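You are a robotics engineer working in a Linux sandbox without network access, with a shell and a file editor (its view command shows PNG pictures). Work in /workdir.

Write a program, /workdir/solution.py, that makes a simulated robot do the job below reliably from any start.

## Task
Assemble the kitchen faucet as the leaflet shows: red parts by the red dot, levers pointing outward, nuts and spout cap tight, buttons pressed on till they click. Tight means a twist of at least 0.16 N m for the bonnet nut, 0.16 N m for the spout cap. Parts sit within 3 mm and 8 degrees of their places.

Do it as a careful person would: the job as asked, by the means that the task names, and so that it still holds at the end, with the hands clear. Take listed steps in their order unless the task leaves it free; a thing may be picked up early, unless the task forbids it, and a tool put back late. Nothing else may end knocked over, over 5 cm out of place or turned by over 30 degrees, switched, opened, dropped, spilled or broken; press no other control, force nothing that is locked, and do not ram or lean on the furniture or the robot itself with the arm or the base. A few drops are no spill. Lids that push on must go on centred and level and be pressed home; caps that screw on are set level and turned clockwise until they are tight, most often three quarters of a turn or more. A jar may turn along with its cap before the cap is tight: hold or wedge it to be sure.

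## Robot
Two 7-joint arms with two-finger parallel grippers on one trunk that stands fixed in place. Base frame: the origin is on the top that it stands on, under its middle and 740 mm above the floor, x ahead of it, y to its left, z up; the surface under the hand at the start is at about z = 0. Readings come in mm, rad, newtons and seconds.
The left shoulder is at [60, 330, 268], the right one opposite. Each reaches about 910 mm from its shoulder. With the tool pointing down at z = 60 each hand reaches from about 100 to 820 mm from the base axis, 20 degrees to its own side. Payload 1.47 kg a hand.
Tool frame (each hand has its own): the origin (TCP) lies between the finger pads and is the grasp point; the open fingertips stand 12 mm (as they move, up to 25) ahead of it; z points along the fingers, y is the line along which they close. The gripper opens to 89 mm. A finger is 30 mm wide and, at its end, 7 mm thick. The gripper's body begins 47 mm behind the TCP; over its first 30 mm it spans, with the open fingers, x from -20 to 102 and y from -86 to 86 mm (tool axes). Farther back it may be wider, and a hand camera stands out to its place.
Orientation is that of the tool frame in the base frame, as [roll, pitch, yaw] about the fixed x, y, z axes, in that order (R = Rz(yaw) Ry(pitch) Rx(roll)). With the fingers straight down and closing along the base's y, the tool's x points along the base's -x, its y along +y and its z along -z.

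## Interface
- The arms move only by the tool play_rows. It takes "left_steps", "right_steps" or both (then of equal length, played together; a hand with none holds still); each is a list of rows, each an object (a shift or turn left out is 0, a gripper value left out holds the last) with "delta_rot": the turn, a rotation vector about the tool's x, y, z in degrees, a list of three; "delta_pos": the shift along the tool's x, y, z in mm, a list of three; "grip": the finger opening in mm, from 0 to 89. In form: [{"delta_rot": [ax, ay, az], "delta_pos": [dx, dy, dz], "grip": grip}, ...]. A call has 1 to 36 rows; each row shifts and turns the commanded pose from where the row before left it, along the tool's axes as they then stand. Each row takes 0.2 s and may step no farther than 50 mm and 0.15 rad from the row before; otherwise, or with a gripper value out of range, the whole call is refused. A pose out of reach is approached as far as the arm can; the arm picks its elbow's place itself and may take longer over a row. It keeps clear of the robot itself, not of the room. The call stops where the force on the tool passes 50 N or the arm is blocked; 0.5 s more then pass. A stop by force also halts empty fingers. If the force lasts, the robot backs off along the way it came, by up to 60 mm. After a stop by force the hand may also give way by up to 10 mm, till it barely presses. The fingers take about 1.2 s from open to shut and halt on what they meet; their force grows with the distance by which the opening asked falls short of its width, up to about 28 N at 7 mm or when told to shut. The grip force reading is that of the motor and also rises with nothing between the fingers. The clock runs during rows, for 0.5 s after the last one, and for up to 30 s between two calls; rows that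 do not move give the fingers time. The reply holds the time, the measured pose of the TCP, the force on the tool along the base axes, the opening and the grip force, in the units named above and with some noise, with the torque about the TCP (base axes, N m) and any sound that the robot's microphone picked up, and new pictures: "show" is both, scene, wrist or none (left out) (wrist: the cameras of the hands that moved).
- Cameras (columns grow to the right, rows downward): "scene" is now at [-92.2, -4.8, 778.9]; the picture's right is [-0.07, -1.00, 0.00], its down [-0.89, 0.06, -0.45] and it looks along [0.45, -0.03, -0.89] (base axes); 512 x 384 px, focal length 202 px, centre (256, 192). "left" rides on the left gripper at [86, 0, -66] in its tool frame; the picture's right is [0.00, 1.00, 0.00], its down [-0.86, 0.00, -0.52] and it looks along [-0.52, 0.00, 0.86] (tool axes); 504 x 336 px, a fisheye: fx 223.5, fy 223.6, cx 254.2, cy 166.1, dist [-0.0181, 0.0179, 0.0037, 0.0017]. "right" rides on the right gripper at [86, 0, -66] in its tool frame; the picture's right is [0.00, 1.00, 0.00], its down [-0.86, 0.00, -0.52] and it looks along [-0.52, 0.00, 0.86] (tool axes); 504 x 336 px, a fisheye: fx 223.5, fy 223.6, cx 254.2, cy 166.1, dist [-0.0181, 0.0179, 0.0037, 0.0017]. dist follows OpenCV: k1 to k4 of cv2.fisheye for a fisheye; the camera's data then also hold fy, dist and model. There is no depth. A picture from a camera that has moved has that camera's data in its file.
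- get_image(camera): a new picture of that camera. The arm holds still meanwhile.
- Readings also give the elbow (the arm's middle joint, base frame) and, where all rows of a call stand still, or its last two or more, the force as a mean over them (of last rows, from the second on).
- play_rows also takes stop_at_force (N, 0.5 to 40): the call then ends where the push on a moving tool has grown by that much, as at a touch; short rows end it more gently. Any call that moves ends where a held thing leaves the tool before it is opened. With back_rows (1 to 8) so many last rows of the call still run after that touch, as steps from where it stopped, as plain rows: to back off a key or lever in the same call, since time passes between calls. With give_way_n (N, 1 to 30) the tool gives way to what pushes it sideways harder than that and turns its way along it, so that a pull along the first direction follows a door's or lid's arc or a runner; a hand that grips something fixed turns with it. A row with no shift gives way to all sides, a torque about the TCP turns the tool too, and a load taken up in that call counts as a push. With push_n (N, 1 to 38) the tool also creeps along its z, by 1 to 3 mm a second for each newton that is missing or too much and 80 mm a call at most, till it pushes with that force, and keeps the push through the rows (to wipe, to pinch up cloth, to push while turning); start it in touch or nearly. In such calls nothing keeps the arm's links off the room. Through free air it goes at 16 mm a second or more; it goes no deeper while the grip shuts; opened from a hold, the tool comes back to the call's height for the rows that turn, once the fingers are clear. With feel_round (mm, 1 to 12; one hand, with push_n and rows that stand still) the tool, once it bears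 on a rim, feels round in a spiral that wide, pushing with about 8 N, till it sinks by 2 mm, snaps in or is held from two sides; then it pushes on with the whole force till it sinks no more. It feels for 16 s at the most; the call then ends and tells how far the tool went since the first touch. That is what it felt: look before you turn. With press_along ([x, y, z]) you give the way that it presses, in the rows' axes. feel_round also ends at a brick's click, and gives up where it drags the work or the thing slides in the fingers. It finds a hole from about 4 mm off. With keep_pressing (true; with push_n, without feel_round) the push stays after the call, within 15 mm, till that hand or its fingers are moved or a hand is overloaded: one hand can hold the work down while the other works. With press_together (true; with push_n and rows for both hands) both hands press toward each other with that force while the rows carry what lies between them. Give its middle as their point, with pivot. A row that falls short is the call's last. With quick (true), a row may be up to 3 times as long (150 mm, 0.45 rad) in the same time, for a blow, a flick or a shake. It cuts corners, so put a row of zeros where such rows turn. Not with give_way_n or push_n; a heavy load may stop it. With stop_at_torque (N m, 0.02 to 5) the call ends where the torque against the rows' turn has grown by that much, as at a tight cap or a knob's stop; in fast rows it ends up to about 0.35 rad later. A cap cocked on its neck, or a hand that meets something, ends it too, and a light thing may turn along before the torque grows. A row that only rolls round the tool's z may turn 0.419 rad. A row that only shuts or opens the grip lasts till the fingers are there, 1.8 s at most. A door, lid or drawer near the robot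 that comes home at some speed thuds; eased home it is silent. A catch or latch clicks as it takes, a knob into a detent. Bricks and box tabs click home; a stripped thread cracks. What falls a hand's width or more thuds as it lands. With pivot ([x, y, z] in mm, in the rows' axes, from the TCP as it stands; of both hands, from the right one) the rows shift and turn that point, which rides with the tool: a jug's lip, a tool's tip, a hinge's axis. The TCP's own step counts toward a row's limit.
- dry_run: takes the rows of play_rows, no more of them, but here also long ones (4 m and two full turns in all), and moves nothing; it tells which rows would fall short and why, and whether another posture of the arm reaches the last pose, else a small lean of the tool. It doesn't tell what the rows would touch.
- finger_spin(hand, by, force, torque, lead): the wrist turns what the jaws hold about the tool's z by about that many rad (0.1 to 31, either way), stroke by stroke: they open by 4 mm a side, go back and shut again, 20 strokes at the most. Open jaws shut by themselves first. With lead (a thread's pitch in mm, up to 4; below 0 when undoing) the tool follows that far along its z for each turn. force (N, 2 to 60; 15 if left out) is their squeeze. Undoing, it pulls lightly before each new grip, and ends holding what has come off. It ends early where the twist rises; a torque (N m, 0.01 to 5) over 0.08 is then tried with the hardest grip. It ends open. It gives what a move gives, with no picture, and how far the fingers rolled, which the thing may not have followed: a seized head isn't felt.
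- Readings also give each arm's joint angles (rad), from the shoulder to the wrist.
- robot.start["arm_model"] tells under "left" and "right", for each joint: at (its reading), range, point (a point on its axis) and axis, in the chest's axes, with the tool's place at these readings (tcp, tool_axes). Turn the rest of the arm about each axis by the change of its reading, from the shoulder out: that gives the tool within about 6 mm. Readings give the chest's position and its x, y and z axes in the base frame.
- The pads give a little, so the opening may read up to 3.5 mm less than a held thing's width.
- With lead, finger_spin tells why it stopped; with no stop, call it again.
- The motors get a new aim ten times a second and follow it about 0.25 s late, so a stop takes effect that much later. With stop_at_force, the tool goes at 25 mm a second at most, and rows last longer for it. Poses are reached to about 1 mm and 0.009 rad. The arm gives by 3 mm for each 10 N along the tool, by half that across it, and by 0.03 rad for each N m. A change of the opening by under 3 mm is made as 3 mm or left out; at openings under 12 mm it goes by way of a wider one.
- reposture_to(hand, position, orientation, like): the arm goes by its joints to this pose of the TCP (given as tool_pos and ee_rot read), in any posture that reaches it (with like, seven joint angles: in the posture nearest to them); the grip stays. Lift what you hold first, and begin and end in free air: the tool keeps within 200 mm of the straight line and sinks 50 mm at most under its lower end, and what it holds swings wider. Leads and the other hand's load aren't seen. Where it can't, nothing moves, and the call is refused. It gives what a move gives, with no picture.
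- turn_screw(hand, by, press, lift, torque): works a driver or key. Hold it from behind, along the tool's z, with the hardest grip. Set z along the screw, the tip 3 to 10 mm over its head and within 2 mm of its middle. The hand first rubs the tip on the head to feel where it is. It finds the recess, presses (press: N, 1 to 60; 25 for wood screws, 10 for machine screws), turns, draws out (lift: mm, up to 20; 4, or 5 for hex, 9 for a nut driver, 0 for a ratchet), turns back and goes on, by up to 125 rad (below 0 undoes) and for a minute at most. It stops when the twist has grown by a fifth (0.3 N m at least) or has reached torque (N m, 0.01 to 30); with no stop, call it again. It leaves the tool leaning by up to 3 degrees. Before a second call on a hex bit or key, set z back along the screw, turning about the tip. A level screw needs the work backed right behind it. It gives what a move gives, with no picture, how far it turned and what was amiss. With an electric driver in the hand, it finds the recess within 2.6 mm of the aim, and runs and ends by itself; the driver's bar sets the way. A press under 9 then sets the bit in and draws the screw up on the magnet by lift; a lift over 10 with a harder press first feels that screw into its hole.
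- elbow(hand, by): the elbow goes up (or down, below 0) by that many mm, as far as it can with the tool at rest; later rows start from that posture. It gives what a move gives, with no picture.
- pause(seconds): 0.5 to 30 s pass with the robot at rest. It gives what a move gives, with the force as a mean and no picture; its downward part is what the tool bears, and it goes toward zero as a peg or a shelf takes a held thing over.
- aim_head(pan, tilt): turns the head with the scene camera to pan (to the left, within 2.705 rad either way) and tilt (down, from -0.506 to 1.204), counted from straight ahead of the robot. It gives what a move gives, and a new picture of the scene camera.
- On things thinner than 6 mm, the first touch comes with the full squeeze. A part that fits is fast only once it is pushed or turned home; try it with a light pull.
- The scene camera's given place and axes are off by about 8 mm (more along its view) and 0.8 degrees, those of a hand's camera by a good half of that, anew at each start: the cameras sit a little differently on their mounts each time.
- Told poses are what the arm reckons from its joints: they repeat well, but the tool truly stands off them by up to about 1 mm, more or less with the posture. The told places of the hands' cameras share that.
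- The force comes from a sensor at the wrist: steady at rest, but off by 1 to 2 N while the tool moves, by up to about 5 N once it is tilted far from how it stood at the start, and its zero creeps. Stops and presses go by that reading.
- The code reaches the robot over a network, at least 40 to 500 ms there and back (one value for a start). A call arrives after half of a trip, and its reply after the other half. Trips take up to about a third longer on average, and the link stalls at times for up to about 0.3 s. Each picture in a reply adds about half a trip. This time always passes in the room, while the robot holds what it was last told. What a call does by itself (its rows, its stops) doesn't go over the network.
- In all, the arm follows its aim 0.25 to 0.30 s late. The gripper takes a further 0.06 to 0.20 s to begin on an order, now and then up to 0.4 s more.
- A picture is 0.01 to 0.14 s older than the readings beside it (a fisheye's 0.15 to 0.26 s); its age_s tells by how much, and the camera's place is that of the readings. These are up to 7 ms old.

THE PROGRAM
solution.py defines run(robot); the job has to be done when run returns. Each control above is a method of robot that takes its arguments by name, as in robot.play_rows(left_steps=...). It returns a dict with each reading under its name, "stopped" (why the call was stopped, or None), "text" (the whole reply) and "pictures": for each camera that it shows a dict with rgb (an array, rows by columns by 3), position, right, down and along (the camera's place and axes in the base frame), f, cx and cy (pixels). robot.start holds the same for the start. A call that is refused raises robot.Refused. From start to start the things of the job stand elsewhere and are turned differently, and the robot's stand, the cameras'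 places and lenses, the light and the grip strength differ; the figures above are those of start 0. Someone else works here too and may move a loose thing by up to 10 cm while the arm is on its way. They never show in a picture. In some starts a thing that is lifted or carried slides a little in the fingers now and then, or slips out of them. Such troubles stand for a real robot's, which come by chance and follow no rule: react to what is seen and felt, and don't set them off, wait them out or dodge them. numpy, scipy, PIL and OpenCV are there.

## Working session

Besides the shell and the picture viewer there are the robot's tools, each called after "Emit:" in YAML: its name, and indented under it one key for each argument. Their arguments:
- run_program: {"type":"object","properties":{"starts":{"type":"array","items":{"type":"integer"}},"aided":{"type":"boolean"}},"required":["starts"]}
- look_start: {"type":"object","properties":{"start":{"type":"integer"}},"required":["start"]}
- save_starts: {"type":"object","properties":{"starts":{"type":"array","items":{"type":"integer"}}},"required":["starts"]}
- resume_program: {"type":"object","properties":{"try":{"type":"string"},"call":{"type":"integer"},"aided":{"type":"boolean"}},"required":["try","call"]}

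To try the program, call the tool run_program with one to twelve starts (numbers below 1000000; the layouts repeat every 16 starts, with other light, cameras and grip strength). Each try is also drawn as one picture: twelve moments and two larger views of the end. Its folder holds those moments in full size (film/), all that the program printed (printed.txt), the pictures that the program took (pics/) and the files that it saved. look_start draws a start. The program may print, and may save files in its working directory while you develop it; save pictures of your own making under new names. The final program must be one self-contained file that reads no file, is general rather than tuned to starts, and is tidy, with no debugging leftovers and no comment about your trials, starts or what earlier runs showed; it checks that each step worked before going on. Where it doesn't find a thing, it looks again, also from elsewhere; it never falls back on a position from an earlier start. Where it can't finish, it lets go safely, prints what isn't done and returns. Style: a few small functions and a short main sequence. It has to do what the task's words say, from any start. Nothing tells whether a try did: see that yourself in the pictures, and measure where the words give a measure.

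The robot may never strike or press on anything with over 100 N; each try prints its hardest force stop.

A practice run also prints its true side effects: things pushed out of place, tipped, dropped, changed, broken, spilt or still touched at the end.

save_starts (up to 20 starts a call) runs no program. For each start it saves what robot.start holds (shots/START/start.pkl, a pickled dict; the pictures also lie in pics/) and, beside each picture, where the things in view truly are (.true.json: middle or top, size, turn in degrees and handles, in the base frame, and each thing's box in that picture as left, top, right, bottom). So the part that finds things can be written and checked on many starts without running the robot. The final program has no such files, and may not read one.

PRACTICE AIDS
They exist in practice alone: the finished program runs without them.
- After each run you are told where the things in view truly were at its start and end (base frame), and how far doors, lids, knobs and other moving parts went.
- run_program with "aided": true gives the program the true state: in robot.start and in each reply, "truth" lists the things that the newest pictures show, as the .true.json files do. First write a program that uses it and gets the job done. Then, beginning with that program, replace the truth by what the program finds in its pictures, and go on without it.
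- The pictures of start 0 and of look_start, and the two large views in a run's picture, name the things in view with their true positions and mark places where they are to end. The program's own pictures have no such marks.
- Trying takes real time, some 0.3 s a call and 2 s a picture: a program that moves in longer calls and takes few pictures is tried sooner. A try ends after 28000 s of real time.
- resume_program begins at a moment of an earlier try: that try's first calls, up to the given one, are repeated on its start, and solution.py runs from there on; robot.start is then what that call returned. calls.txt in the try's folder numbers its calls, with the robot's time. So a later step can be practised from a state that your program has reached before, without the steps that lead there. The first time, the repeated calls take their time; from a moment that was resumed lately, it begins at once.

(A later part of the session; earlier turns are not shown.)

```bash
cd /workdir; awk '/FIT lever/{f=1} f' runs/032_start4006/log.txt | grep -v ' dry \|= unwind\|retreat\|reposture' | cut -c1-330 | head -150
```

```text
======== FIT lever after call 529
  = obstacle [0.2s] None
#532 t=1100 R take>approach>travel 17  p=[ 317.6 -416.2   95.2] yaw=44 F=[-0.4 -1.1 -0.2] Tz=0.01 g=43.7 
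  = approach [0.3s] right square True handle 0 open 44 polar [-18.5 271.2  27.2  -0.    0.  242.5] part in tool [ 0.  -0.  27.2] lean 0
#533 t=1100 R take>sight>look 1 {'show': 'wrist'} p=[ 317.7 -416.1   95.2] yaw=44 F=[-0.3 -0.9 -0.2] Tz=0.01 g=43.7 
  = sight [0.2s] lever at [ 331.7 -392.5    7.7] yaw 59 lean 0 truth [331.0, -393.0, 8.0] yaw 59.0 tilt 0 err [ 0.7  0.5 -0.3] merit 0.79
#534 t=1101 R fit>take>move 1  p=[ 318.  -415.2   83.5] yaw=44 F=[-0.5 -1.1 -0.2] Tz=0.01 g=43.7 
#535 t=1104 R fit>take>move 12 {'stop_at_force': 8} p=[ 318.4 -415.6   26.3] yaw=44 F=[-0.5 -0.9 -0.1] Tz=0.02 g=43.7 
#536 t=1106 R close_on>squeeze>grip 1  p=[ 318.4 -415.7   26.3] yaw=44 F=[-0.3 -1.  -0.2] Tz=0.02 g=25.5 
#538 t=1107 R persist>fit>lift 4  p=[ 318.5 -415.2   71.1] yaw=44 F=[-0.3 -1.1 -1.2] Tz=0.02 g=25.5 
#539 t=1108 R fit>lift>look 1 {'show': 'wrist'} p=[ 318.5 -415.3   71.2] yaw=44 F=[-0.4 -1.2 -1. ] Tz=0.01 g=25.5 
  = check_hold [0.1s] held [ 0.5  0.  26.2] lean 0.0 moved [ 0.1 -0.1 -0.   0.   0.   0. ] merit 0.55 lever at [ 331.6 -392.5   52.4] yaw 59 lean 1 truth [332.0, -393.0, 53.0] yaw 60.0 tilt 0 err [-0.4  0.5 -0.6]
#541 t=1114 R fit>insert>travel 23  p=[402.3  50.2 169.3] yaw=75 F=[-0.5 -1.2 -1. ] Tz=0.0 g=25.5 
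#542 t=1114 R insert>aim>look 1 {'show': 'wrist'} p=[402.4  50.  169.3] yaw=75 F=[-0.5 -1.3 -0.9] Tz=0.0 g=25.5 
  = check_hold [0.1s] held [ 0.3  0.  26.2] lean 0.1 moved [-0.2  0.   0.  -0.  -0.1  0.3] merit 0.63 lever at [402.4  76.8 151.1] yaw 90 lean 0 truth [403.0, 76.0, 151.0] yaw 91.0 tilt 1 err [-0.6  0.8  0.1]
#543 t=1116 R insert>aim>move 1  p=[401.2  52.6 167. ] yaw=75 F=[-0.5 -1.1 -0.7] Tz=0.01 g=25.5 
#544 t=1116 R insert>aim>look 1 {'show': 'wrist'} p=[401.6  52.4 167.4] yaw=75 F=[-0.5 -1.1 -0.9] Tz=0.01 g=25.5 
  = check_hold [0.1s] held [ 0.3  0.  26.2] lean 0.1 moved [-0.   0.  -0.  -0.  -0.1  0. ] merit 0.62 lever at [401.6  78.9 148.9] yaw 90 lean 0 truth [402.0, 78.0, 149.0] yaw 90.0 tilt 1 err [-0.4  0.9 -0.1]
#545 t=1117 R insert>aim>move 1  p=[400.6  52.5 167.1] yaw=75 F=[-0.4 -1.1 -1. ] Tz=0.0 g=25.5 
#546 t=1118 R insert>aim>look 1 {'show': 'wrist'} p=[400.6  52.5 167. ] yaw=75 F=[-0.4 -1.2 -0.9] Tz=0.01 g=25.5 
  = check_hold [0.1s] held [ 0.3  0.  26.2] lean 0.2 moved [ 0.  -0.  -0.  -0.  -0.1 -0. ] merit 0.61 lever at [400.6  79.1 148.5] yaw 90 lean 0 truth [401.0, 79.0, 149.0] yaw 90.0 tilt 0 err [-0.4  0.1 -0.5]
  = aim [0.7s] goal [400.8  52.9 128.4] part [400.9  53.1 102.2]
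#547 t=1120 R insert>lower>move 3 {'stop_at_force': 6} p=[400.8  52.8 152.9] yaw=75 F=[-0.4 -1.1 -0.7] Tz=0.0 g=25.5 
#548 t=1123 R insert>lower>move 11 {'stop_at_force': 6} p=[400.3  52.5 128.4] yaw=75 F=[-1.2 -1.3 -0.3] Tz=0.0 g=25.5 stopped in row 11 (right hand): the force on the tool changed by as much as was asked; the commanded pose now lies on the row's line, as far along as the tool got
  = lower [0.0s] True above goal [-0.6  0.1  0.1]
#549 t=1124 R inspect>release>grip 1  p=[401.3  52.2 128.2] yaw=75 F=[-0.4 -1.1 -0.3] Tz=0.01 g=39.5 
#550 t=1125 R fit>inspect>move 3  p=[400.5  52.  171.5] yaw=75 F=[-0.4 -1.2 -0.3] Tz=0.01 g=39.5 
#551 t=1127 R fit>inspect>grip 1  p=[400.7  52.3 171. ] yaw=75 F=[-0.3 -1.1 -0.1] Tz=0.01 g=69.7 
#552 t=1127 R fit>inspect>look 1 {'show': 'wrist'} p=[400.6  52.2 170.7] yaw=75 F=[-0.4 -1.  -0.2] Tz=0.0 g=69.7 
  = inspect [0.2s] off seat [-0.1 -0.6 -0.3  0.   0.1 -1. ] merit 0.64 lever at [402.   77.9 109.5] yaw 89 lean 0 truth [401.0, 78.0, 110.0] yaw 90.0 tilt 2 err [ 1.  -0.1 -0.5]
  = fit [2.0s] 
>> fitted: lever
======== FIT lever after call 552
  = obstacle [0.2s] None
#555 t=1136 R take>approach>travel 30  p=[ 157.8 -466.4   81.9] yaw=-69 F=[-0.2 -1.1 -0.2] Tz=-0.08 g=43.7 
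  = approach [0.4s] right square False handle 0 open 44 polar [-51.4 138.5  30.7   9.   28.6 162.6] part in tool [ 4.3 -0.  32.9] lean 30
#556 t=1137 R take>sight>look 1 {'show': 'wrist'} p=[ 158.  -466.5   82. ] yaw=-69 F=[-0.2 -1.  -0.2] Tz=-0.06 g=43.7 
  = sight [0.2s] lever at [ 157.1 -407.6    7.7] yaw 52 lean 0 truth [158.0, -405.0, 8.0] yaw 52.0 tilt 0 err [-0.9 -2.6 -0.3] merit 0.73
#557 t=1138 R fit>take>move 1  p=[ 154.5 -462.    73.2] yaw=-68 F=[-0.4 -0.8 -0.3] Tz=-0.09 g=43.7 
#558 t=1140 R fit>take>move 10 {'stop_at_force': 8} p=[ 147.3 -440.7   31.6] yaw=-68 F=[-0.3 -0.9 -0.2] Tz=-0.08 g=43.7 
#559 t=1142 R close_on>squeeze>grip 1  p=[ 147.3 -440.8   31.6] yaw=-68 F=[-0.5 -0.7 -0.3] Tz=-0.08 g=25.5 
#561 t=1143 R persist>fit>lift 4  p=[ 155.1 -459.8   71. ] yaw=-68 F=[-0.3 -0.9 -1. ] Tz=-0.08 g=25.5 
#562 t=1144 R fit>lift>look 1 {'show': 'wrist'} p=[ 155.  -459.6   70.7] yaw=-68 F=[-0.4 -0.8 -1. ] Tz=-0.09 g=25.5 
  = check_hold [0.1s] held [ 3.7  0.  34.1] lean 30.1 moved [ 0.   0.1  0.1 -0.   0.  -0. ] merit 0.56 lever at [ 165.3 -425.9   46.8] yaw 52 lean 0 truth [165.0, -424.0, 47.0] yaw 51.0 tilt 0 err [ 0.3 -1.9 -0.2]
  = fit [1.0s] 
#564 t=1147 R let_go>put_down>travel 9  p=[ 305.9 -456.5   71.9] yaw=-80 F=[-0.3 -0.9 -0.8] Tz=-0.08 g=25.5 
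#565 t=1151 R let_go>put_down>move 14 {'stop_at_force': 5} p=[ 306.  -457.3   31.4] yaw=-80 F=[-0.3 -0.9 -1. ] Tz=-0.08 g=25.5 stopped in row 14 (right hand): the force on the tool changed by as much as was asked; the commanded pose now lies on the row's line, as far along as the tool got
  = put_down [0.3s] lever at [ 322.8 -426.5    7.5] yaw 40 lean 0 truth [324.0, -424.0, 8.0] yaw 40.0 tilt 0 err [-1.2 -2.5 -0.5] foot -0.2 polar [-27.3 276.2  31.2  23.9  18.2 127.5]
#566 t=1152 R let_go>release>grip 1  p=[ 306.  -457.3   31.4] yaw=-80 F=[-0.2 -0.9 -0.3] Tz=-0.08 g=39.5 
#567 t=1153 R persist>let_go>move 4  p=[ 311.1 -486.8   83.3] yaw=-80 F=[-0.4 -0.6 -0.5] Tz=-0.09 g=39.5 
======== FIT lever after call 567
#569 t=1158 R look_around>overlook>travel 16  p=[ 269.1 -406.8  197.8] yaw=-20 F=[-0.6 -1.4 -0.4] Tz=0.06 g=88.5 
#570 t=1159 R look_around>overlook>look 1 {'show': 'wrist'} p=[ 269.1 -406.9  197.9] yaw=-20 F=[-0.6 -1.4 -0.4] Tz=0.07 g=88.5 
#572 t=1164 R look_around>peek>travel 24  p=[ 323.1 -426.1  130. ] yaw=-130 F=[-0.6 -1.1 -0.2] Tz=0.02 g=88.5 
#573 t=1165 R look_around>peek>look 1 {'show': 'wrist'} p=[ 323.1 -426.1  130. ] yaw=-130 F=[-0.6 -1.1 -0.3] Tz=0.02 g=88.5 
#575 t=1170 R look_around>peek>travel 21  p=[ 323.1 -426.2  130.3] yaw=-20 F=[-0.5 -1.2 -0.4] Tz=0.0 g=88.5 
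#576 t=1171 R look_around>peek>look 1 {'show': 'wrist'} p=[ 323.1 -426.2  130.3] yaw=-20 F=[-0.5 -1.2 -0.4] Tz=0.0 g=88.5 
#578 t=1176 R look_around>peek>travel 21  p=[ 322.9 -426.4  130.3] yaw=90 F=[-0.5 -1.2 -0.5] Tz=0.01 g=88.5 
#579 t=1177 R look_around>peek>look 1 {'show': 'wrist'} p=[ 322.9 -426.3  130.3] yaw=90 F=[-0.6 -1.1 -0.5] Tz=0.01 g=88.5 
  = search [56.4s] lever [ 162.8 -586.5] [ 482.8 -266.5] views 4
      71 [0.67, 1.0] lever at [ 322.6 -426.1    2.7] yaw 39 lean 174 truth [324.0, -425.0, 8.0] yaw 40.0 tilt 0 err [-1.4 -1.1 -5.3]
      67 [0.66, 1.0] lever at [ 322.9 -425.7    3.8] yaw 38 lean 178 truth [324.0, -425.0, 8.0] yaw 40.0 tilt 0 err [-1.1 -0.7 -4.2]
      66 [0.65, 1.0] lever at [ 322.8 -424.8    7.7] yaw 42 lean 0 truth [324.0, -425.0, 8.0] yaw 40.0 tilt 0 err [-1.2  0.2 -0.3]
      62 [0.63, 1.0] lever at [ 323.3 -425.6    7.5] yaw 40 lean 0 truth [324.0, -425.0, 8.0] yaw 40.0 tilt 0 err [-0.7 -0.6 -0.5]
  = obstacle [0.1s] None
#582 t=1216 R take>approach>travel 36  p=[ 303.8 -442.7   93.5] yaw=-123 F=[-0.5 -1.5 -0.3] Tz=0.0 g=43.7 
#583 t=1217 R take>approach>travel 1  p=[ 303.8 -442.8   93.6] yaw=-123 F=[-0.5 -1.4 -0.4] Tz=0.01 g=43.7 
  = approach [0.2s] right square True handle 0 open 44 polar [-24.7 268.1  27.2   0.   -0.   81.6] part in tool [ 0.  -0.  27.2] lean 0
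#584 t=1217 R take>sight>look 1 {'show': 'wrist'} p=[ 303.8 -442.8   93.6] yaw=-123 F=[-0.6 -1.4 -0.4] Tz=0.01 g=43.7 
  = sight [0.2s] lever at [ 320.9 -424.6    7.7] yaw 40 lean 0 truth [324.0, -425.0, 8.0] yaw 40.0 tilt 0 err [-3.1  0.4 -0.3] merit 0.75
#585 t=1218 R fit>take>move 1  p=[ 301.6 -441.2   83.8] yaw=-125 F=[-0.4 -1.4 -0.5] Tz=0.01 g=43.7 
#586 t=1222 R fit>take>move 12 {'stop_at_force': 8} p=[ 301.6 -441.6   27.1] yaw=-125 F=[-0.5 -1.3 -0.1] Tz=0.01 g=43.7 
#587 t=1223 R close_on>squeeze>grip 1  p=[ 301.8 -441.6   27.3] yaw=-125 F=[-0.5 -1.4  0.2] Tz=0.0 g=25.5 
#589 t=1224 R persist>fit>lift 4  p=[ 301.  -441.2   72.3] yaw=-125 F=[-0.6 -1.2 -1.1] Tz=0.0 g=25.5 
#590 t=1225 R fit>lift>look 1 {'show': 'wrist'} p=[ 301.2 -441.5   72.5] yaw=-125 F=[-0.5 -1.1 -1.2] Tz=0.0 g=25.5 
  = check_hold [0.1s] held [ 0.   0.1 27.1] lean 0.1 moved [ 0.3  0.1  0.   0.  -0.1  0.5] merit 0.42 lever at [ 320.3 -424.3   53. ] yaw 41 lean 1 truth [323.0, -424.0, 53.0] yaw 39.0 tilt 0 err [-2.7 -0.3  0. ]
#592 t=1233 R fit>insert>travel 36  p=[ 403.6 -172.2  164.4] yaw=92 F=[-0.4 -1.3 -1. ] Tz=0.01 g=25.5 
#593 t=1235 R fit>insert>travel 4  p=[ 402.  -152.3  168.2] yaw=104 F=[-0.4 -1.3 -1.3] Tz=0.01 g=25.5 
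#594 t=1236 R insert>aim>look 1 {'show': 'wrist'} p=[ 402.  -152.4  168.3] yaw=104 F=[-0.5 -1.3 -1.3] Tz=0.0 g=25.5 
  = check_hold [0.1s] held [-0.   0.1 27.1] lean 0.1 moved [ 0.   0.1  0.   0.  -0.   0.1] merit 0.42 lever at [ 401.7 -177.9  149. ] yaw -90 lean 1 truth [402.0, -180.0, 149.0] yaw -92.0 tilt 0 err [-0.3  2.1  0. ]
#595 t=1237 R insert>aim>move 1  p=[ 400.1 -150.8  168.1] yaw=105 F=[-0.4 -1.3 -1.2] Tz=0.01 g=25.5 
#596 t=1238 R insert>aim>look 1 {'show': 'wrist'} p=[ 400.3 -150.9  168.1] yaw=105 F=[-0.4 -1.4 -1.1] Tz=0.01 g=25.5 
  = check_hold [0.1s] held [-0.   0.2 27.1] lean 0.1 moved [-0.   0.   0.   0.  -0.  -0.1] merit 0.41 lever at [ 400.1 -176.3  148.8] yaw -90 lean 0 truth [400.0, -179.0, 149.0] yaw -92.0 tilt 0 err [ 0.1  2.7 -0.2]
#597 t=1238 R insert>aim>move 1  p=[ 400.2 -149.8  167.8] yaw=104 F=[-0.6 -1.5 -1.2] Tz=0.0 g=25.5 
#598 t=1239 R insert>aim>look 1 {'show': 'wrist'} p=[ 400.3 -149.9  167.8] yaw=104 F=[-0.5 -1.4 -1.2] Tz=0.01 g=25.5 
  = check_hold [0.1s] held [-0.1  0.2 27. ] lean 0.2 moved [ 0.1  0.1  0.   0.  -0.1  1. ] merit 0.42 lever at [ 400.7 -175.4  148.5] yaw -89 lean 0 truth [400.0, -178.0, 148.0] yaw -92.0 tilt 0 err [0.7 2.6 0.5]
  = aim [0.6s] goal [ 400.3 -149.9  129.4] part [ 400.5 -149.8  102.4]
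#599 t=1241 R insert>lower>move 3 {'stop_at_force': 6} p=[ 400.7 -150.8  154.8] yaw=104 F=[-0.5 -1.4 -1. ] Tz=0.01 g=25.5 
#600 t=1244 R insert>lower>move 12 {'stop_at_force': 6} p=[ 399.9 -150.4  129.4] yaw=104 F=[-1.2 -1.4 -0.1] Tz=0.01 g=25.5 stopped in row 12 (right hand): the force on the tool changed by as much as was asked; the commanded pose now lies on the row's line, as far along as the tool got
  = lower [0.0s] True above goal [-0.5 -0.2  0. ]
#601 t=1245 R inspect>release>grip 1  p=[ 400.7 -150.6  129.2] yaw=104 F=[-0.4 -1.4 -0.6] Tz=0.01 g=39.5 
#602 t=1246 R fit>inspect>move 3  p=[ 400.7 -150.6  171.5] yaw=104 F=[-0.4 -1.4 -0.9] Tz=0.01 g=39.5 
#603 t=1248 R fit>inspect>grip 1  p=[ 400.9 -150.6  171.5] yaw=104 F=[-0.3 -1.4 -0.8] Tz=0.01 g=69.7 
#604 t=1249 R fit>inspect>look 1 {'show': 'wrist'} p=[ 400.9 -150.5  171.5] yaw=104 F=[-0.3 -1.5 -0.7] Tz=0.01 g=69.7 
  = inspect [0.3s] off seat [ 0.1  0.7 -0.4  0.1  0.9 -2.7] merit 0.60 lever at [ 400.3 -178.   109. ] yaw -93 lean 1 truth [400.0, -178.0, 109.0] yaw -92.0 tilt 2 err [0.3 0.  0. ]
  = fit [58.8s] 
>> fitted: lever
======== FIT red button after call 604
  = obstacle [1.1s] None
#607 t=1259 R take>approach>travel 32  p=[ 238.4 -548.2   94.2] yaw=-9 F=[-0.3 -1.5 -0.5] Tz=0.01 g=38.9 
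  = approach [1.2s] right square False handle 0 open 39 polar [-50.2 280.8  27.2   2.3   1.6 221.2] part in tool [ 0.  0. 18.] lean 180
#608 t=1260 R take>sight>look 1 {'show': 'wrist'} p=[ 238.5 -548.2   94.2] yaw=-9 F=[-0.3 -1.6 -0.6] Tz=0.0 g=38.9 
  = sight [0.4s] red button at [ 240.2 -545.     2.5] yaw 2 lean 177 truth [241.0, -545.0, 6.0] yaw -71.0 tilt 0 err [-0.8 -0.  -3.5] merit 0.64
#609 t=1261 R fit>take>move 1  p=[ 237.2 -548.2   82.7] yaw=-13 F=[-0.5 -1.5 -0.4] Tz=0.01 g=38.9 
#610 t=1264 R fit>take>move 12 {'stop_at_force': 8} p=[ 239.5 -545.    26.1] yaw=-13 F=[-0.5 -1.6 -0.7] Tz=0.02 g=38.9 
#611 t=1266 R close_on>squeeze>grip 1  p=[ 239.6 -545.1   26.2] yaw=-13 F=[-0.4 -1.6 -0.6] Tz=0.01 g=20.7 
#613 t=1267 R persist>fit>lift 4  p=[ 237.6 -546.1   71.7] yaw=-13 F=[-0.5 -1.5 -0.7] Tz=0.01 g=20.7 
#614 t=1268 R fit>lift>look 1 {'show': 'wrist'} p=[ 237.7 -546.    71.4] yaw=-13 F=[-0.4 -1.5 -0.7] Tz=0.01 g=20.7 
  = check_hold [0.1s] held [-0.1  0.  17.2] lean 180.0 moved [-0.4 -0.1 -0.   0.  -0.   0. ] merit 0.31 red button at [ 238.4 -545.2   47.8] yaw 2 lean 177 truth [239.0, -546.0, 52.0] yaw -71.0 tilt 0 err [-0.6  0.8 -4.2]
  = fit [2.8s] 
#616 t=1272 R let_go>put_down>travel 17  p=[ 306.9 -485.2   72.6] yaw=-75 F=[-0.3 -1.2 -0.6] Tz=-0.12 g=20.7 
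#617 t=1276 R let_go>put_down>move 14 {'stop_at_force': 5} p=[ 306.7 -486.1   33.1] yaw=-75 F=[-0.5 -1.1 -0.6] Tz=-0.13 g=20.7 
  = put_down [0.4s] red button at [ 302.3 -469.8   16.3] yaw -54 lean 136 truth [303.0, -473.0, 19.0] yaw -141.0 tilt 46 err [-0.7  3.2 -2.7] foot 5.7 polar [-32.3 291.7  33.1  30.   32.4 137.5]
#618 t=1277 R let_go>release>grip 1  p=[ 306.7 -486.1   33.1] yaw=-75 F=[-0.5 -1.1 -0.5] Tz=-0.13 g=35.6 
#619 t=1278 R persist>let_go>move 4  p=[ 316.3 -522.8   71.9] yaw=-75 F=[-0.3 -1.1 -0.9] Tz=-0.13 g=35.6 
======== FIT red button after call 619
#621 t=1283 R look_around>overlook>travel 16  p=[ 252.3 -440.4  199. ] yaw=-30 F=[-0.5 -1.8 -0.6] Tz=0.09 g=88.8 
#622 t=1284 R look_around>overlook>look 1 {'show': 'wrist'} p=[ 252.2 -440.5  198.6] yaw=-30 F=[-0.6 -1.7 -0.6] Tz=0.1 g=88.8 
#624 t=1290 R look_around>peek>travel 25  p=[ 302.8 -470.   130.7] yaw=-140 F=[-0.8 -1.6 -0.4] Tz=0.01 g=88.8 
#625 t=1291 R look_around>peek>look 1 {'show': 'wrist'} p=[ 302.7 -470.1  130.7] yaw=-140 F=[-0.7 -1.5 -0.4] Tz=0.0 g=88.8 
#627 t=1296 R look_around>peek>travel 21  p=[ 302.8 -470.2  128.6] yaw=-30 F=[-0.6 -1.5 -0.5] Tz=0.0 g=88.8 
#628 t=1296 R look_around>peek>look 1 {'show': 'wrist'} p=[ 302.8 -470.1  128.6] yaw=-30 F=[-0.7 -1.5 -0.4] Tz=0.0 g=88.8 
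#630 t=1301 R look_around>peek>travel 21  p=[ 302.5 -469.7  129.9] yaw=80 F=[-0.5 -1.4 -0.4] Tz=0.01 g=88.8 
#631 t=1302 R look_around>peek>look 1 {'show': 'wrist'} p=[ 302.5 -469.7  130. ] yaw=80 F=[-0.5 -1.4 -0.3] Tz=0.02 g=88.8 
  = search [9.5s] red button [ 142.3 -629.8] [ 462.3 -309.8] views 4
      32 [0.71, 0.98] red button at [ 302.1 -455.6    2.5] yaw 0 lean 178 truth [302.0, -456.0, 6.0] yaw -144.0 tilt 0 err [ 0.1  0.4 -3.5]
      32 [0.71, 0.98] red button at [ 301.9 -455.8    2.6] yaw -4 lean 179 truth [302.0, -456.0, 6.0] yaw -144.0 tilt 0 err [-0.1  0.2 -3.4]
      29 [0.73, 0.94] red button at [ 302.2 -456.9    6.5] yaw 0 lean 0 truth [302.0, -456.0, 6.0] yaw -144.0 tilt 0 err [ 0.2 -0.9  0.5]
      29 [0.73, 0.94] red button at [ 302.2 -456.9    6.5] yaw 0 lean 0 truth [302.0, -456.0, 6.0] yaw -144.0 tilt 0 err [ 0.2 -0.9  0.5]
  = obstacle [1.0s] None
#634 t=1321 R take>approach>travel 26  p=[ 300.4 -457.3   95.2] yaw=-59 F=[-0.5 -1.4 -0.4] Tz=0.0 g=39.2 
  = approach [1.1s] right square False handle 0 open 39 polar [-27.5 272.3  26.9   1.4  -1.  148. ] part in tool [ 0. -0. 18.] lean 180
#635 t=1322 R take>sight>look 1 {'show': 'wrist'} p=[ 300.4 -457.4   95.2] yaw=-59 F=[-0.6 -1.4 -0.4] Tz=0.01 g=39.2 
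  = sight [0.3s] red button at [ 300.6 -455.7    2.5] yaw 7 lean 176 truth [302.0, -456.0, 6.0] yaw -144.0 tilt 0 err [-1.4  0.3 -3.5] merit 0.71
#636 t=1323 R fit>take>move 1  p=[ 300.  -461.8   82.6] yaw=-53 F=[-0.6 -1.2 -0.4] Tz=-0.01 g=39.2 
#637 t=1326 R fit>take>move 12 {'stop_at_force': 8} p=[ 300.8 -457.7   26.5] yaw=-53 F=[-0.8 -0.9 -0.6] Tz=-0.01 g=39.2 
#638 t=1327 R close_on>squeeze>grip 1  p=[ 300.5 -457.7   27.1] yaw=-53 F=[-0.6 -1.3 -0.6] Tz=-0.01 g=21.3 
#640 t=1329 R persist>fit>lift 4  p=[ 300.1 -461.1   71.5] yaw=-53 F=[-0.7 -1.3 -0.6] Tz=-0.01 g=21.3 
#641 t=1330 R fit>lift>look 1 {'show': 'wrist'} p=[ 300.2 -461.    71.2] yaw=-53 F=[-0.7 -1.2 -0.5] Tz=-0.01 g=21.3 
  = check_hold [0.1s] held [-0.3  0.  17.6] lean 180.0 moved [-0.1 -0.1 -0.  -0.   0.   0. ] merit 0.35 red button at [ 300.3 -458.8   47.2] yaw 7 lean 176 truth [301.0, -460.0, 51.0] yaw -144.0 tilt 0 err [-0.7  1.2 -3.8]
  = fit [12.4s] 
#643 t=1334 R let_go>put_down>travel 15  p=[ 302.4 -449.2   67.5] yaw=-91 F=[-1.  -1.8 -0.2] Tz=0.24 g=21.3 
#644 t=1338 R let_go>put_down>move 14 {'stop_at_force': 5} p=[ 302.  -449.6   27.3] yaw=-90 F=[-1.1 -1.4 -0.2] Tz=0.26 g=21.3 
  = put_down [0.3s] red button at [ 301.7 -470.    15. ] yaw -16 lean 120 truth [302.0, -468.0, 17.0] yaw 176.0 tilt 63 err [-0.3 -2.  -2. ] foot 3.6 polar [-26.3 269.6  27.3 -53.8 -26.3 116. ]
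#645 t=1339 R let_go>release>grip 1  p=[ 302.1 -449.5   27.3] yaw=-90 F=[-1.2 -1.5 -0.3] Tz=0.27 g=36.1 
#646 t=1340 R persist>let_go>move 4  p=[ 302.2 -401.3   55. ] yaw=-91 F=[-1.1 -1.7 -0.4] Tz=0.24 g=36.1 
======== FIT red button after call 646
#648 t=1346 R look_around>overlook>travel 18  p=[ 252.3 -441.4  198.3] yaw=-30 F=[-0.6 -1.3 -0.6] Tz=0.07 g=88.8 
#649 t=1347 R look_around>overlook>look 1 {'show': 'wrist'} p=[ 252.3 -441.3  198.2] yaw=-30 F=[-0.7 -1.3 -0.6] Tz=0.08 g=88.8 
#651 t=1351 R look_around>peek>travel 18  p=[ 301.7 -470.1  129.8] yaw=-140 F=[-0.6 -1.1 -0.6] Tz=0.0 g=88.8 
```

View /workdir/runs/032_start4006/film.png

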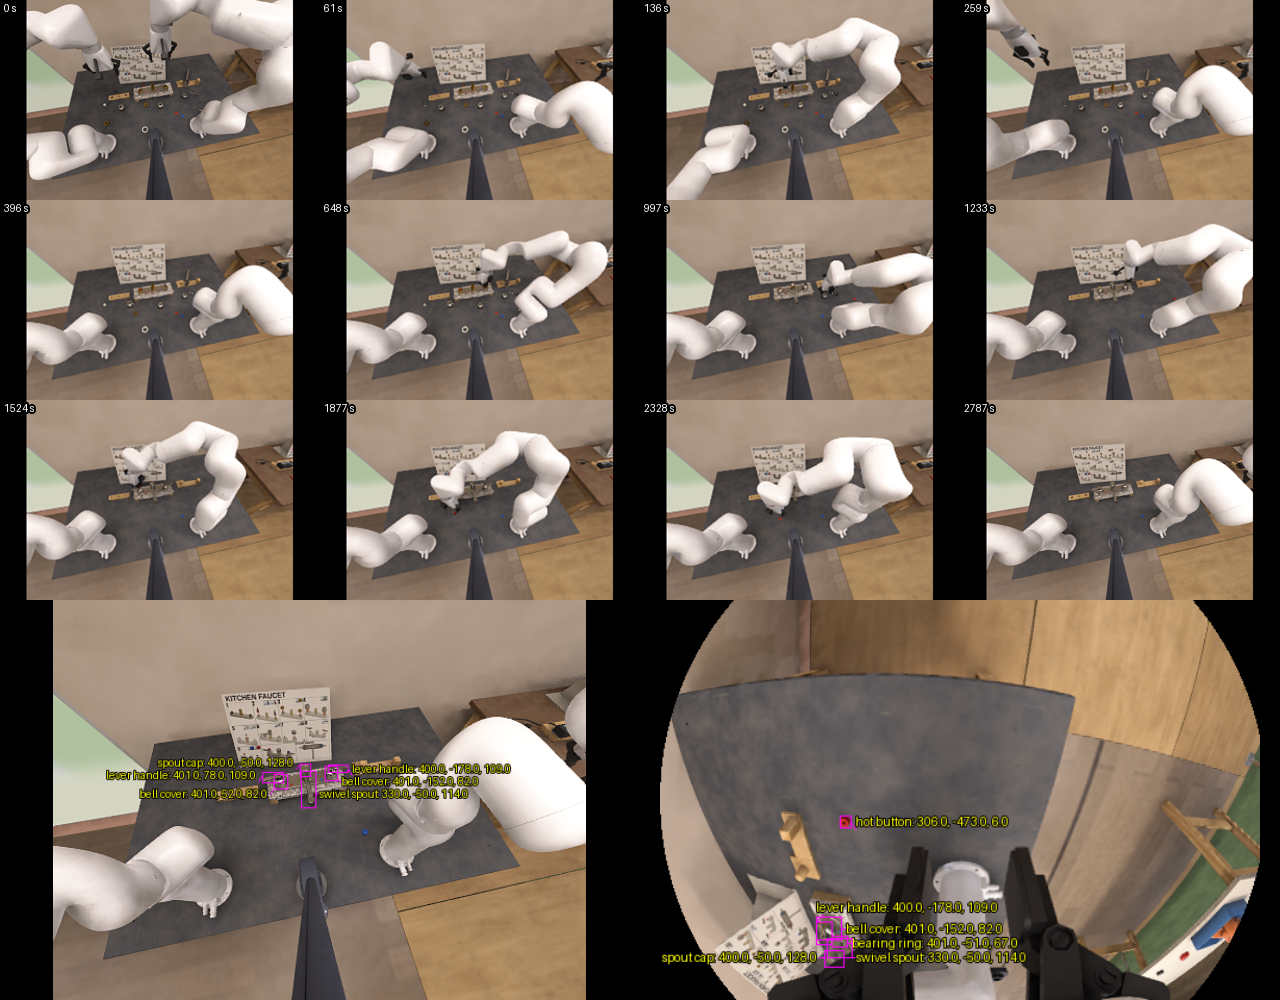

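```bash
cd /workdir; for s in 4000 4001 4002 4003 4004 4005 4006 4007; do echo $s; grep '= study_faucet' runs/032_start$s/log.txt | cut -c1-250; grep '= sight' runs/032_start$s/log.txt | sed -E 's/.*\] (.*) at .* err (\[[^]]*\]).*/\2/' | head -22 | tr '\n' ' '; echo; done
```

```text
4000
  = study_faucet [4.1s] [399.9 -49.4   0.    0.    0.    0.1] red 1 mounts [array([-0. ,  3.1,  1.7, -0. , -0.5, -0.2]), array([-1.2,  4.9, -9.9,  0.4,  0. , -0.3])]
[-1.1  0.6  0. ] [-1.3  0.4  0. ] [-0.6  0.1  0. ] [-0.5 -0.2  0. ] [-0.1 -0.2 -0.4] [-0.6 -0.2 -0.4] [-2.1  0.2 -0. ] [-0.7 -0.8 -0. ] [-1.8  1.  -0. ] [-1.1  1.7 -0. ] [-2.1  0.2 -0.5] [-2.1  0.4 -0.4] [ 0.4 -0.5 -0.3] [-0.8 -0.  -0.9] [-0.7  0.  -0. ] [-1.5 -0.2 -0.3] [-0.2  0.1 -0.1] [ 0.1 -0.6  0.5] [-0.9 -0.1  0.5] [-0.3 -0.4  0.5] [-0.9 -0.2  0.5] 
4001
  = study_faucet [3.4s] [400.3 -50.2   0.    0.    0.   -0.1] red 1 mounts [array([ 0.3,  5.1,  1.4,  0. ,  0.3, -0.5]), array([ 1.8, -2.6, -3.5,  0.1,  0.2,  0.1])]
[-0.3  0.8  0. ] [ 0.4 -0.5 -0. ] [ 0.6  0.1 -0. ] [ 1.  -0.7 -0.4] [ 0.9 -0.6 -0.4] [ 0.9  0.6 -0. ] [ 1.3 -0.1 -0. ] [ 0.5  0.1 -0.2] [ 0.8 -0.8 -0.5] [ 1.1 -0.4 -0.4] [-0.7 -0.9 -1.5] [ 0.8  0.5 -0. ] [ 0.3  0.8 -0.3] [-0.1  1.1 -0.3] [0.  0.  0.5] [ 0.2 -0.3  1. ] [0.1 0.3 0.5] 
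4002
  = study_faucet [4.4s] [ 401.2 -149.5    0.     0.     0.    -0. ] red 1 mounts [array([-0.7,  0.9,  3. , -0.6,  0. , -0.1]), array([-1.1,  0.5, -0.1, -0.1, -0.9,  0.1])]
[0.8 0.2 0. ] [0.5 0.8 0. ] [0.9 1.8 0. ] [ 1.   1.7 -0. ] [ 1.4  0.8 -0.4] [ 0.6  1.1 -0.4] [ 0.8 -0.3 -0. ] [ 0.5  0.8 -0. ] [ 0.7  1.6 -0.5] [ 0.4  0.8 -0.4] [1.9 0.1 0.5] [-0.1 -0.1 -0. ] [ 1.5  0.4 -2.2] [ 1.1 -0.7 -0.1] [ 2.3 -0.3 -0.3] [ 2.5 -0.6 -0.3] [ 2.  -0.4 -0.3] [1.5 0.3 0.5] [ 2.  -0.3  1.4] [0.9 1.5 0.5] 
4003
  = study_faucet [3.7s] [399.5 -49.9   0.    0.    0.    0. ] red 1 mounts [array([-4.8, -1.2,  3.7, -0.3,  0.4,  0.5]), array([-0.7,  1.4,  1.1,  0.1, -0.2,  0.1])]
[ 0.2  0.9 -0. ] [ 0.1  1.  -0. ] [-1.1  0.7 -0.3] [-0.8 -0.2 -0. ] [-0.7 -0.7 -0. ] [-1.  -0.6 -0. ] [-0.3  0.9 -0.4] [-0.5  0.2 -0.4] [-0.9 -0.5 -0. ] [-0.5 -0.5 -0. ] [-0.5  0.3 -0.5] [-0.6 -0.2 -0.4] [ 0.1  0.1 -0.3] [ 0.5 -0.6 -0.6] [-0.7 -0.6 -0. ] [ 0.9 -0.3 -0.2] [ 0.4  0.2 -0.3] [-0.8 -1.3  0.5] [-0.3  0.2  0.6] [-0.9 -1.3  0.5] [-0.4 -0.5  0.7] 
4004
  = study_faucet [4.0s] [399.7  50.9   0.    0.    0.   -0. ] red 1 mounts [array([ 1.9,  3.2,  8.1, -0.1,  0.3,  0.2]), array([-4.9,  2.9,  5.5, -0. ,  0. ,  0.5])]
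[-0.3  0.8  0. ] [-0.3  0.1  0. ] [-0.8  0.6  0. ] [-0.6  1.6  0. ] [-1.   1.3 -0.4] [-1.   0.6 -0.4] [-0.1  1.  -0.1] [-1.1  0.7 -0. ] [-0.5  0.6 -0. ] [ 0.2  0.5 -0.5] [-0.3  1.  -0.4] [ 1.3  0.3 -1.7] [-0.6  0.7 -0. ] [ 0.6  1.4 -0.3] [ 0.7  1.9 -0.3] [-0.6  1.  -0.3] [-0.3  1.7 -0.3] [-0.1  0.1  0.5] [-0.9  0.9  0.5] 
4005
  = study_faucet [3.9s] [400.5  -0.4   0.    0.    0.   -0.1] red 1 mounts [array([-1.7,  3.9, -1.7,  0. , -0.2,  0.3]), array([ 5.6, -1.2,  9.5,  0.2, -0.3,  0.1])]
[ 0.1 -0.7  0. ] [-0.2 -0.5  0. ] [-1.2 -1.6 -1.3] [ 0.1 -0.8  0. ] [ 0.4 -0.7  0.3] [-0.1 -0.7 -0.4] [ 0.6 -0.1 -0.4] [ 0.6 -0.6 -0.5] [ 0.7 -0.8 -0.1] [ 0.1 -0.8 -0. ] [ 0.2 -0.8 -0. ] [ 0.2 -1.1 -0.5] [ 0.3 -0.4 -0.4] [ 0.4 -1.  -0.3] [0.4 0.1 0.5] [ 0.3  0.  -0.2] [ 0.7 -0.1 -0. ] [-0.1  1.  -0.3] [ 1.2  0.4 -0.3] [-0.5  1.  -1.5] [-0.8 -0.4 -1.2] [ 0.7 -0.7  0.5] 
4006
  = study_faucet [5.1s] [400.9 -49.9   0.    0.    0.   -0. ] red 1 mounts [array([-2.4, -7. ,  2.3, -0.2,  0.3, -0.4]), array([ 1.7, -0. ,  1.8, -0.2, -0.2,  0.3])]
[ 0.5  0.4 -0. ] [ 0.7  0.5 -0. ] [ 0.8  1.  -0. ] [ 1.   1.3 -0. ] [ 1.   0.4 -0.4] [ 1.5  0.1 -0.4] [-0.2  0.7 -2.2] [ 0.7 -0.3 -1.7] [ 1.5 -0.2 -0. ] [ 0.4  0.8 -0. ] [ 1.2  0.9 -0.5] [ 0.8 -0.9 -0.4] [1.5 0.2 0.5] [-2.7  1.1 -0.7] [ 0.8 -0.9 -0. ] [ 0.7  0.5 -0.3] [-0.9 -2.6 -0.3] [-3.1  0.4 -0.3] [-0.8 -0.  -3.5] [-1.4  0.3 -3.5] [1.8 0.3 0.4] [-0.6 -0.8  0.5] 
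4007
  = study_faucet [4.0s] [ 399.6 -150.4    0.     0.     0.     0. ] red 1 mounts [array([-1.2,  1. ,  3.2, -0.1,  0.2, -0. ]), array([-0.8,  1.9,  2.8,  0.2, -0.8, -0.4])]
[-1.1 -0.2 -0. ] [-0.7 -0.2  0. ] [-0.4 -0.9 -0.4] [-1.7  0.1 -0.4] [-0.4 -0.6 -0.4] [-1.4 -0.4 -0. ] [-0.4 -1.4 -0. ] [-0.9 -0.3 -0.5] [-1.1 -0.3 -0.4] [-0.3 -0.9  0.2] [-0.9 -0.5 -0. ] [-0.7 -0.4 -0.3] [-1.1 -0.6 -0.4] [-0.7 -0.8  0. ] [-0.8  0.3 -0.4] [-0.1 -1.  -0.3] [-0.9 -0.1  0.5] [-0.6 -0.3  0.5] 
```

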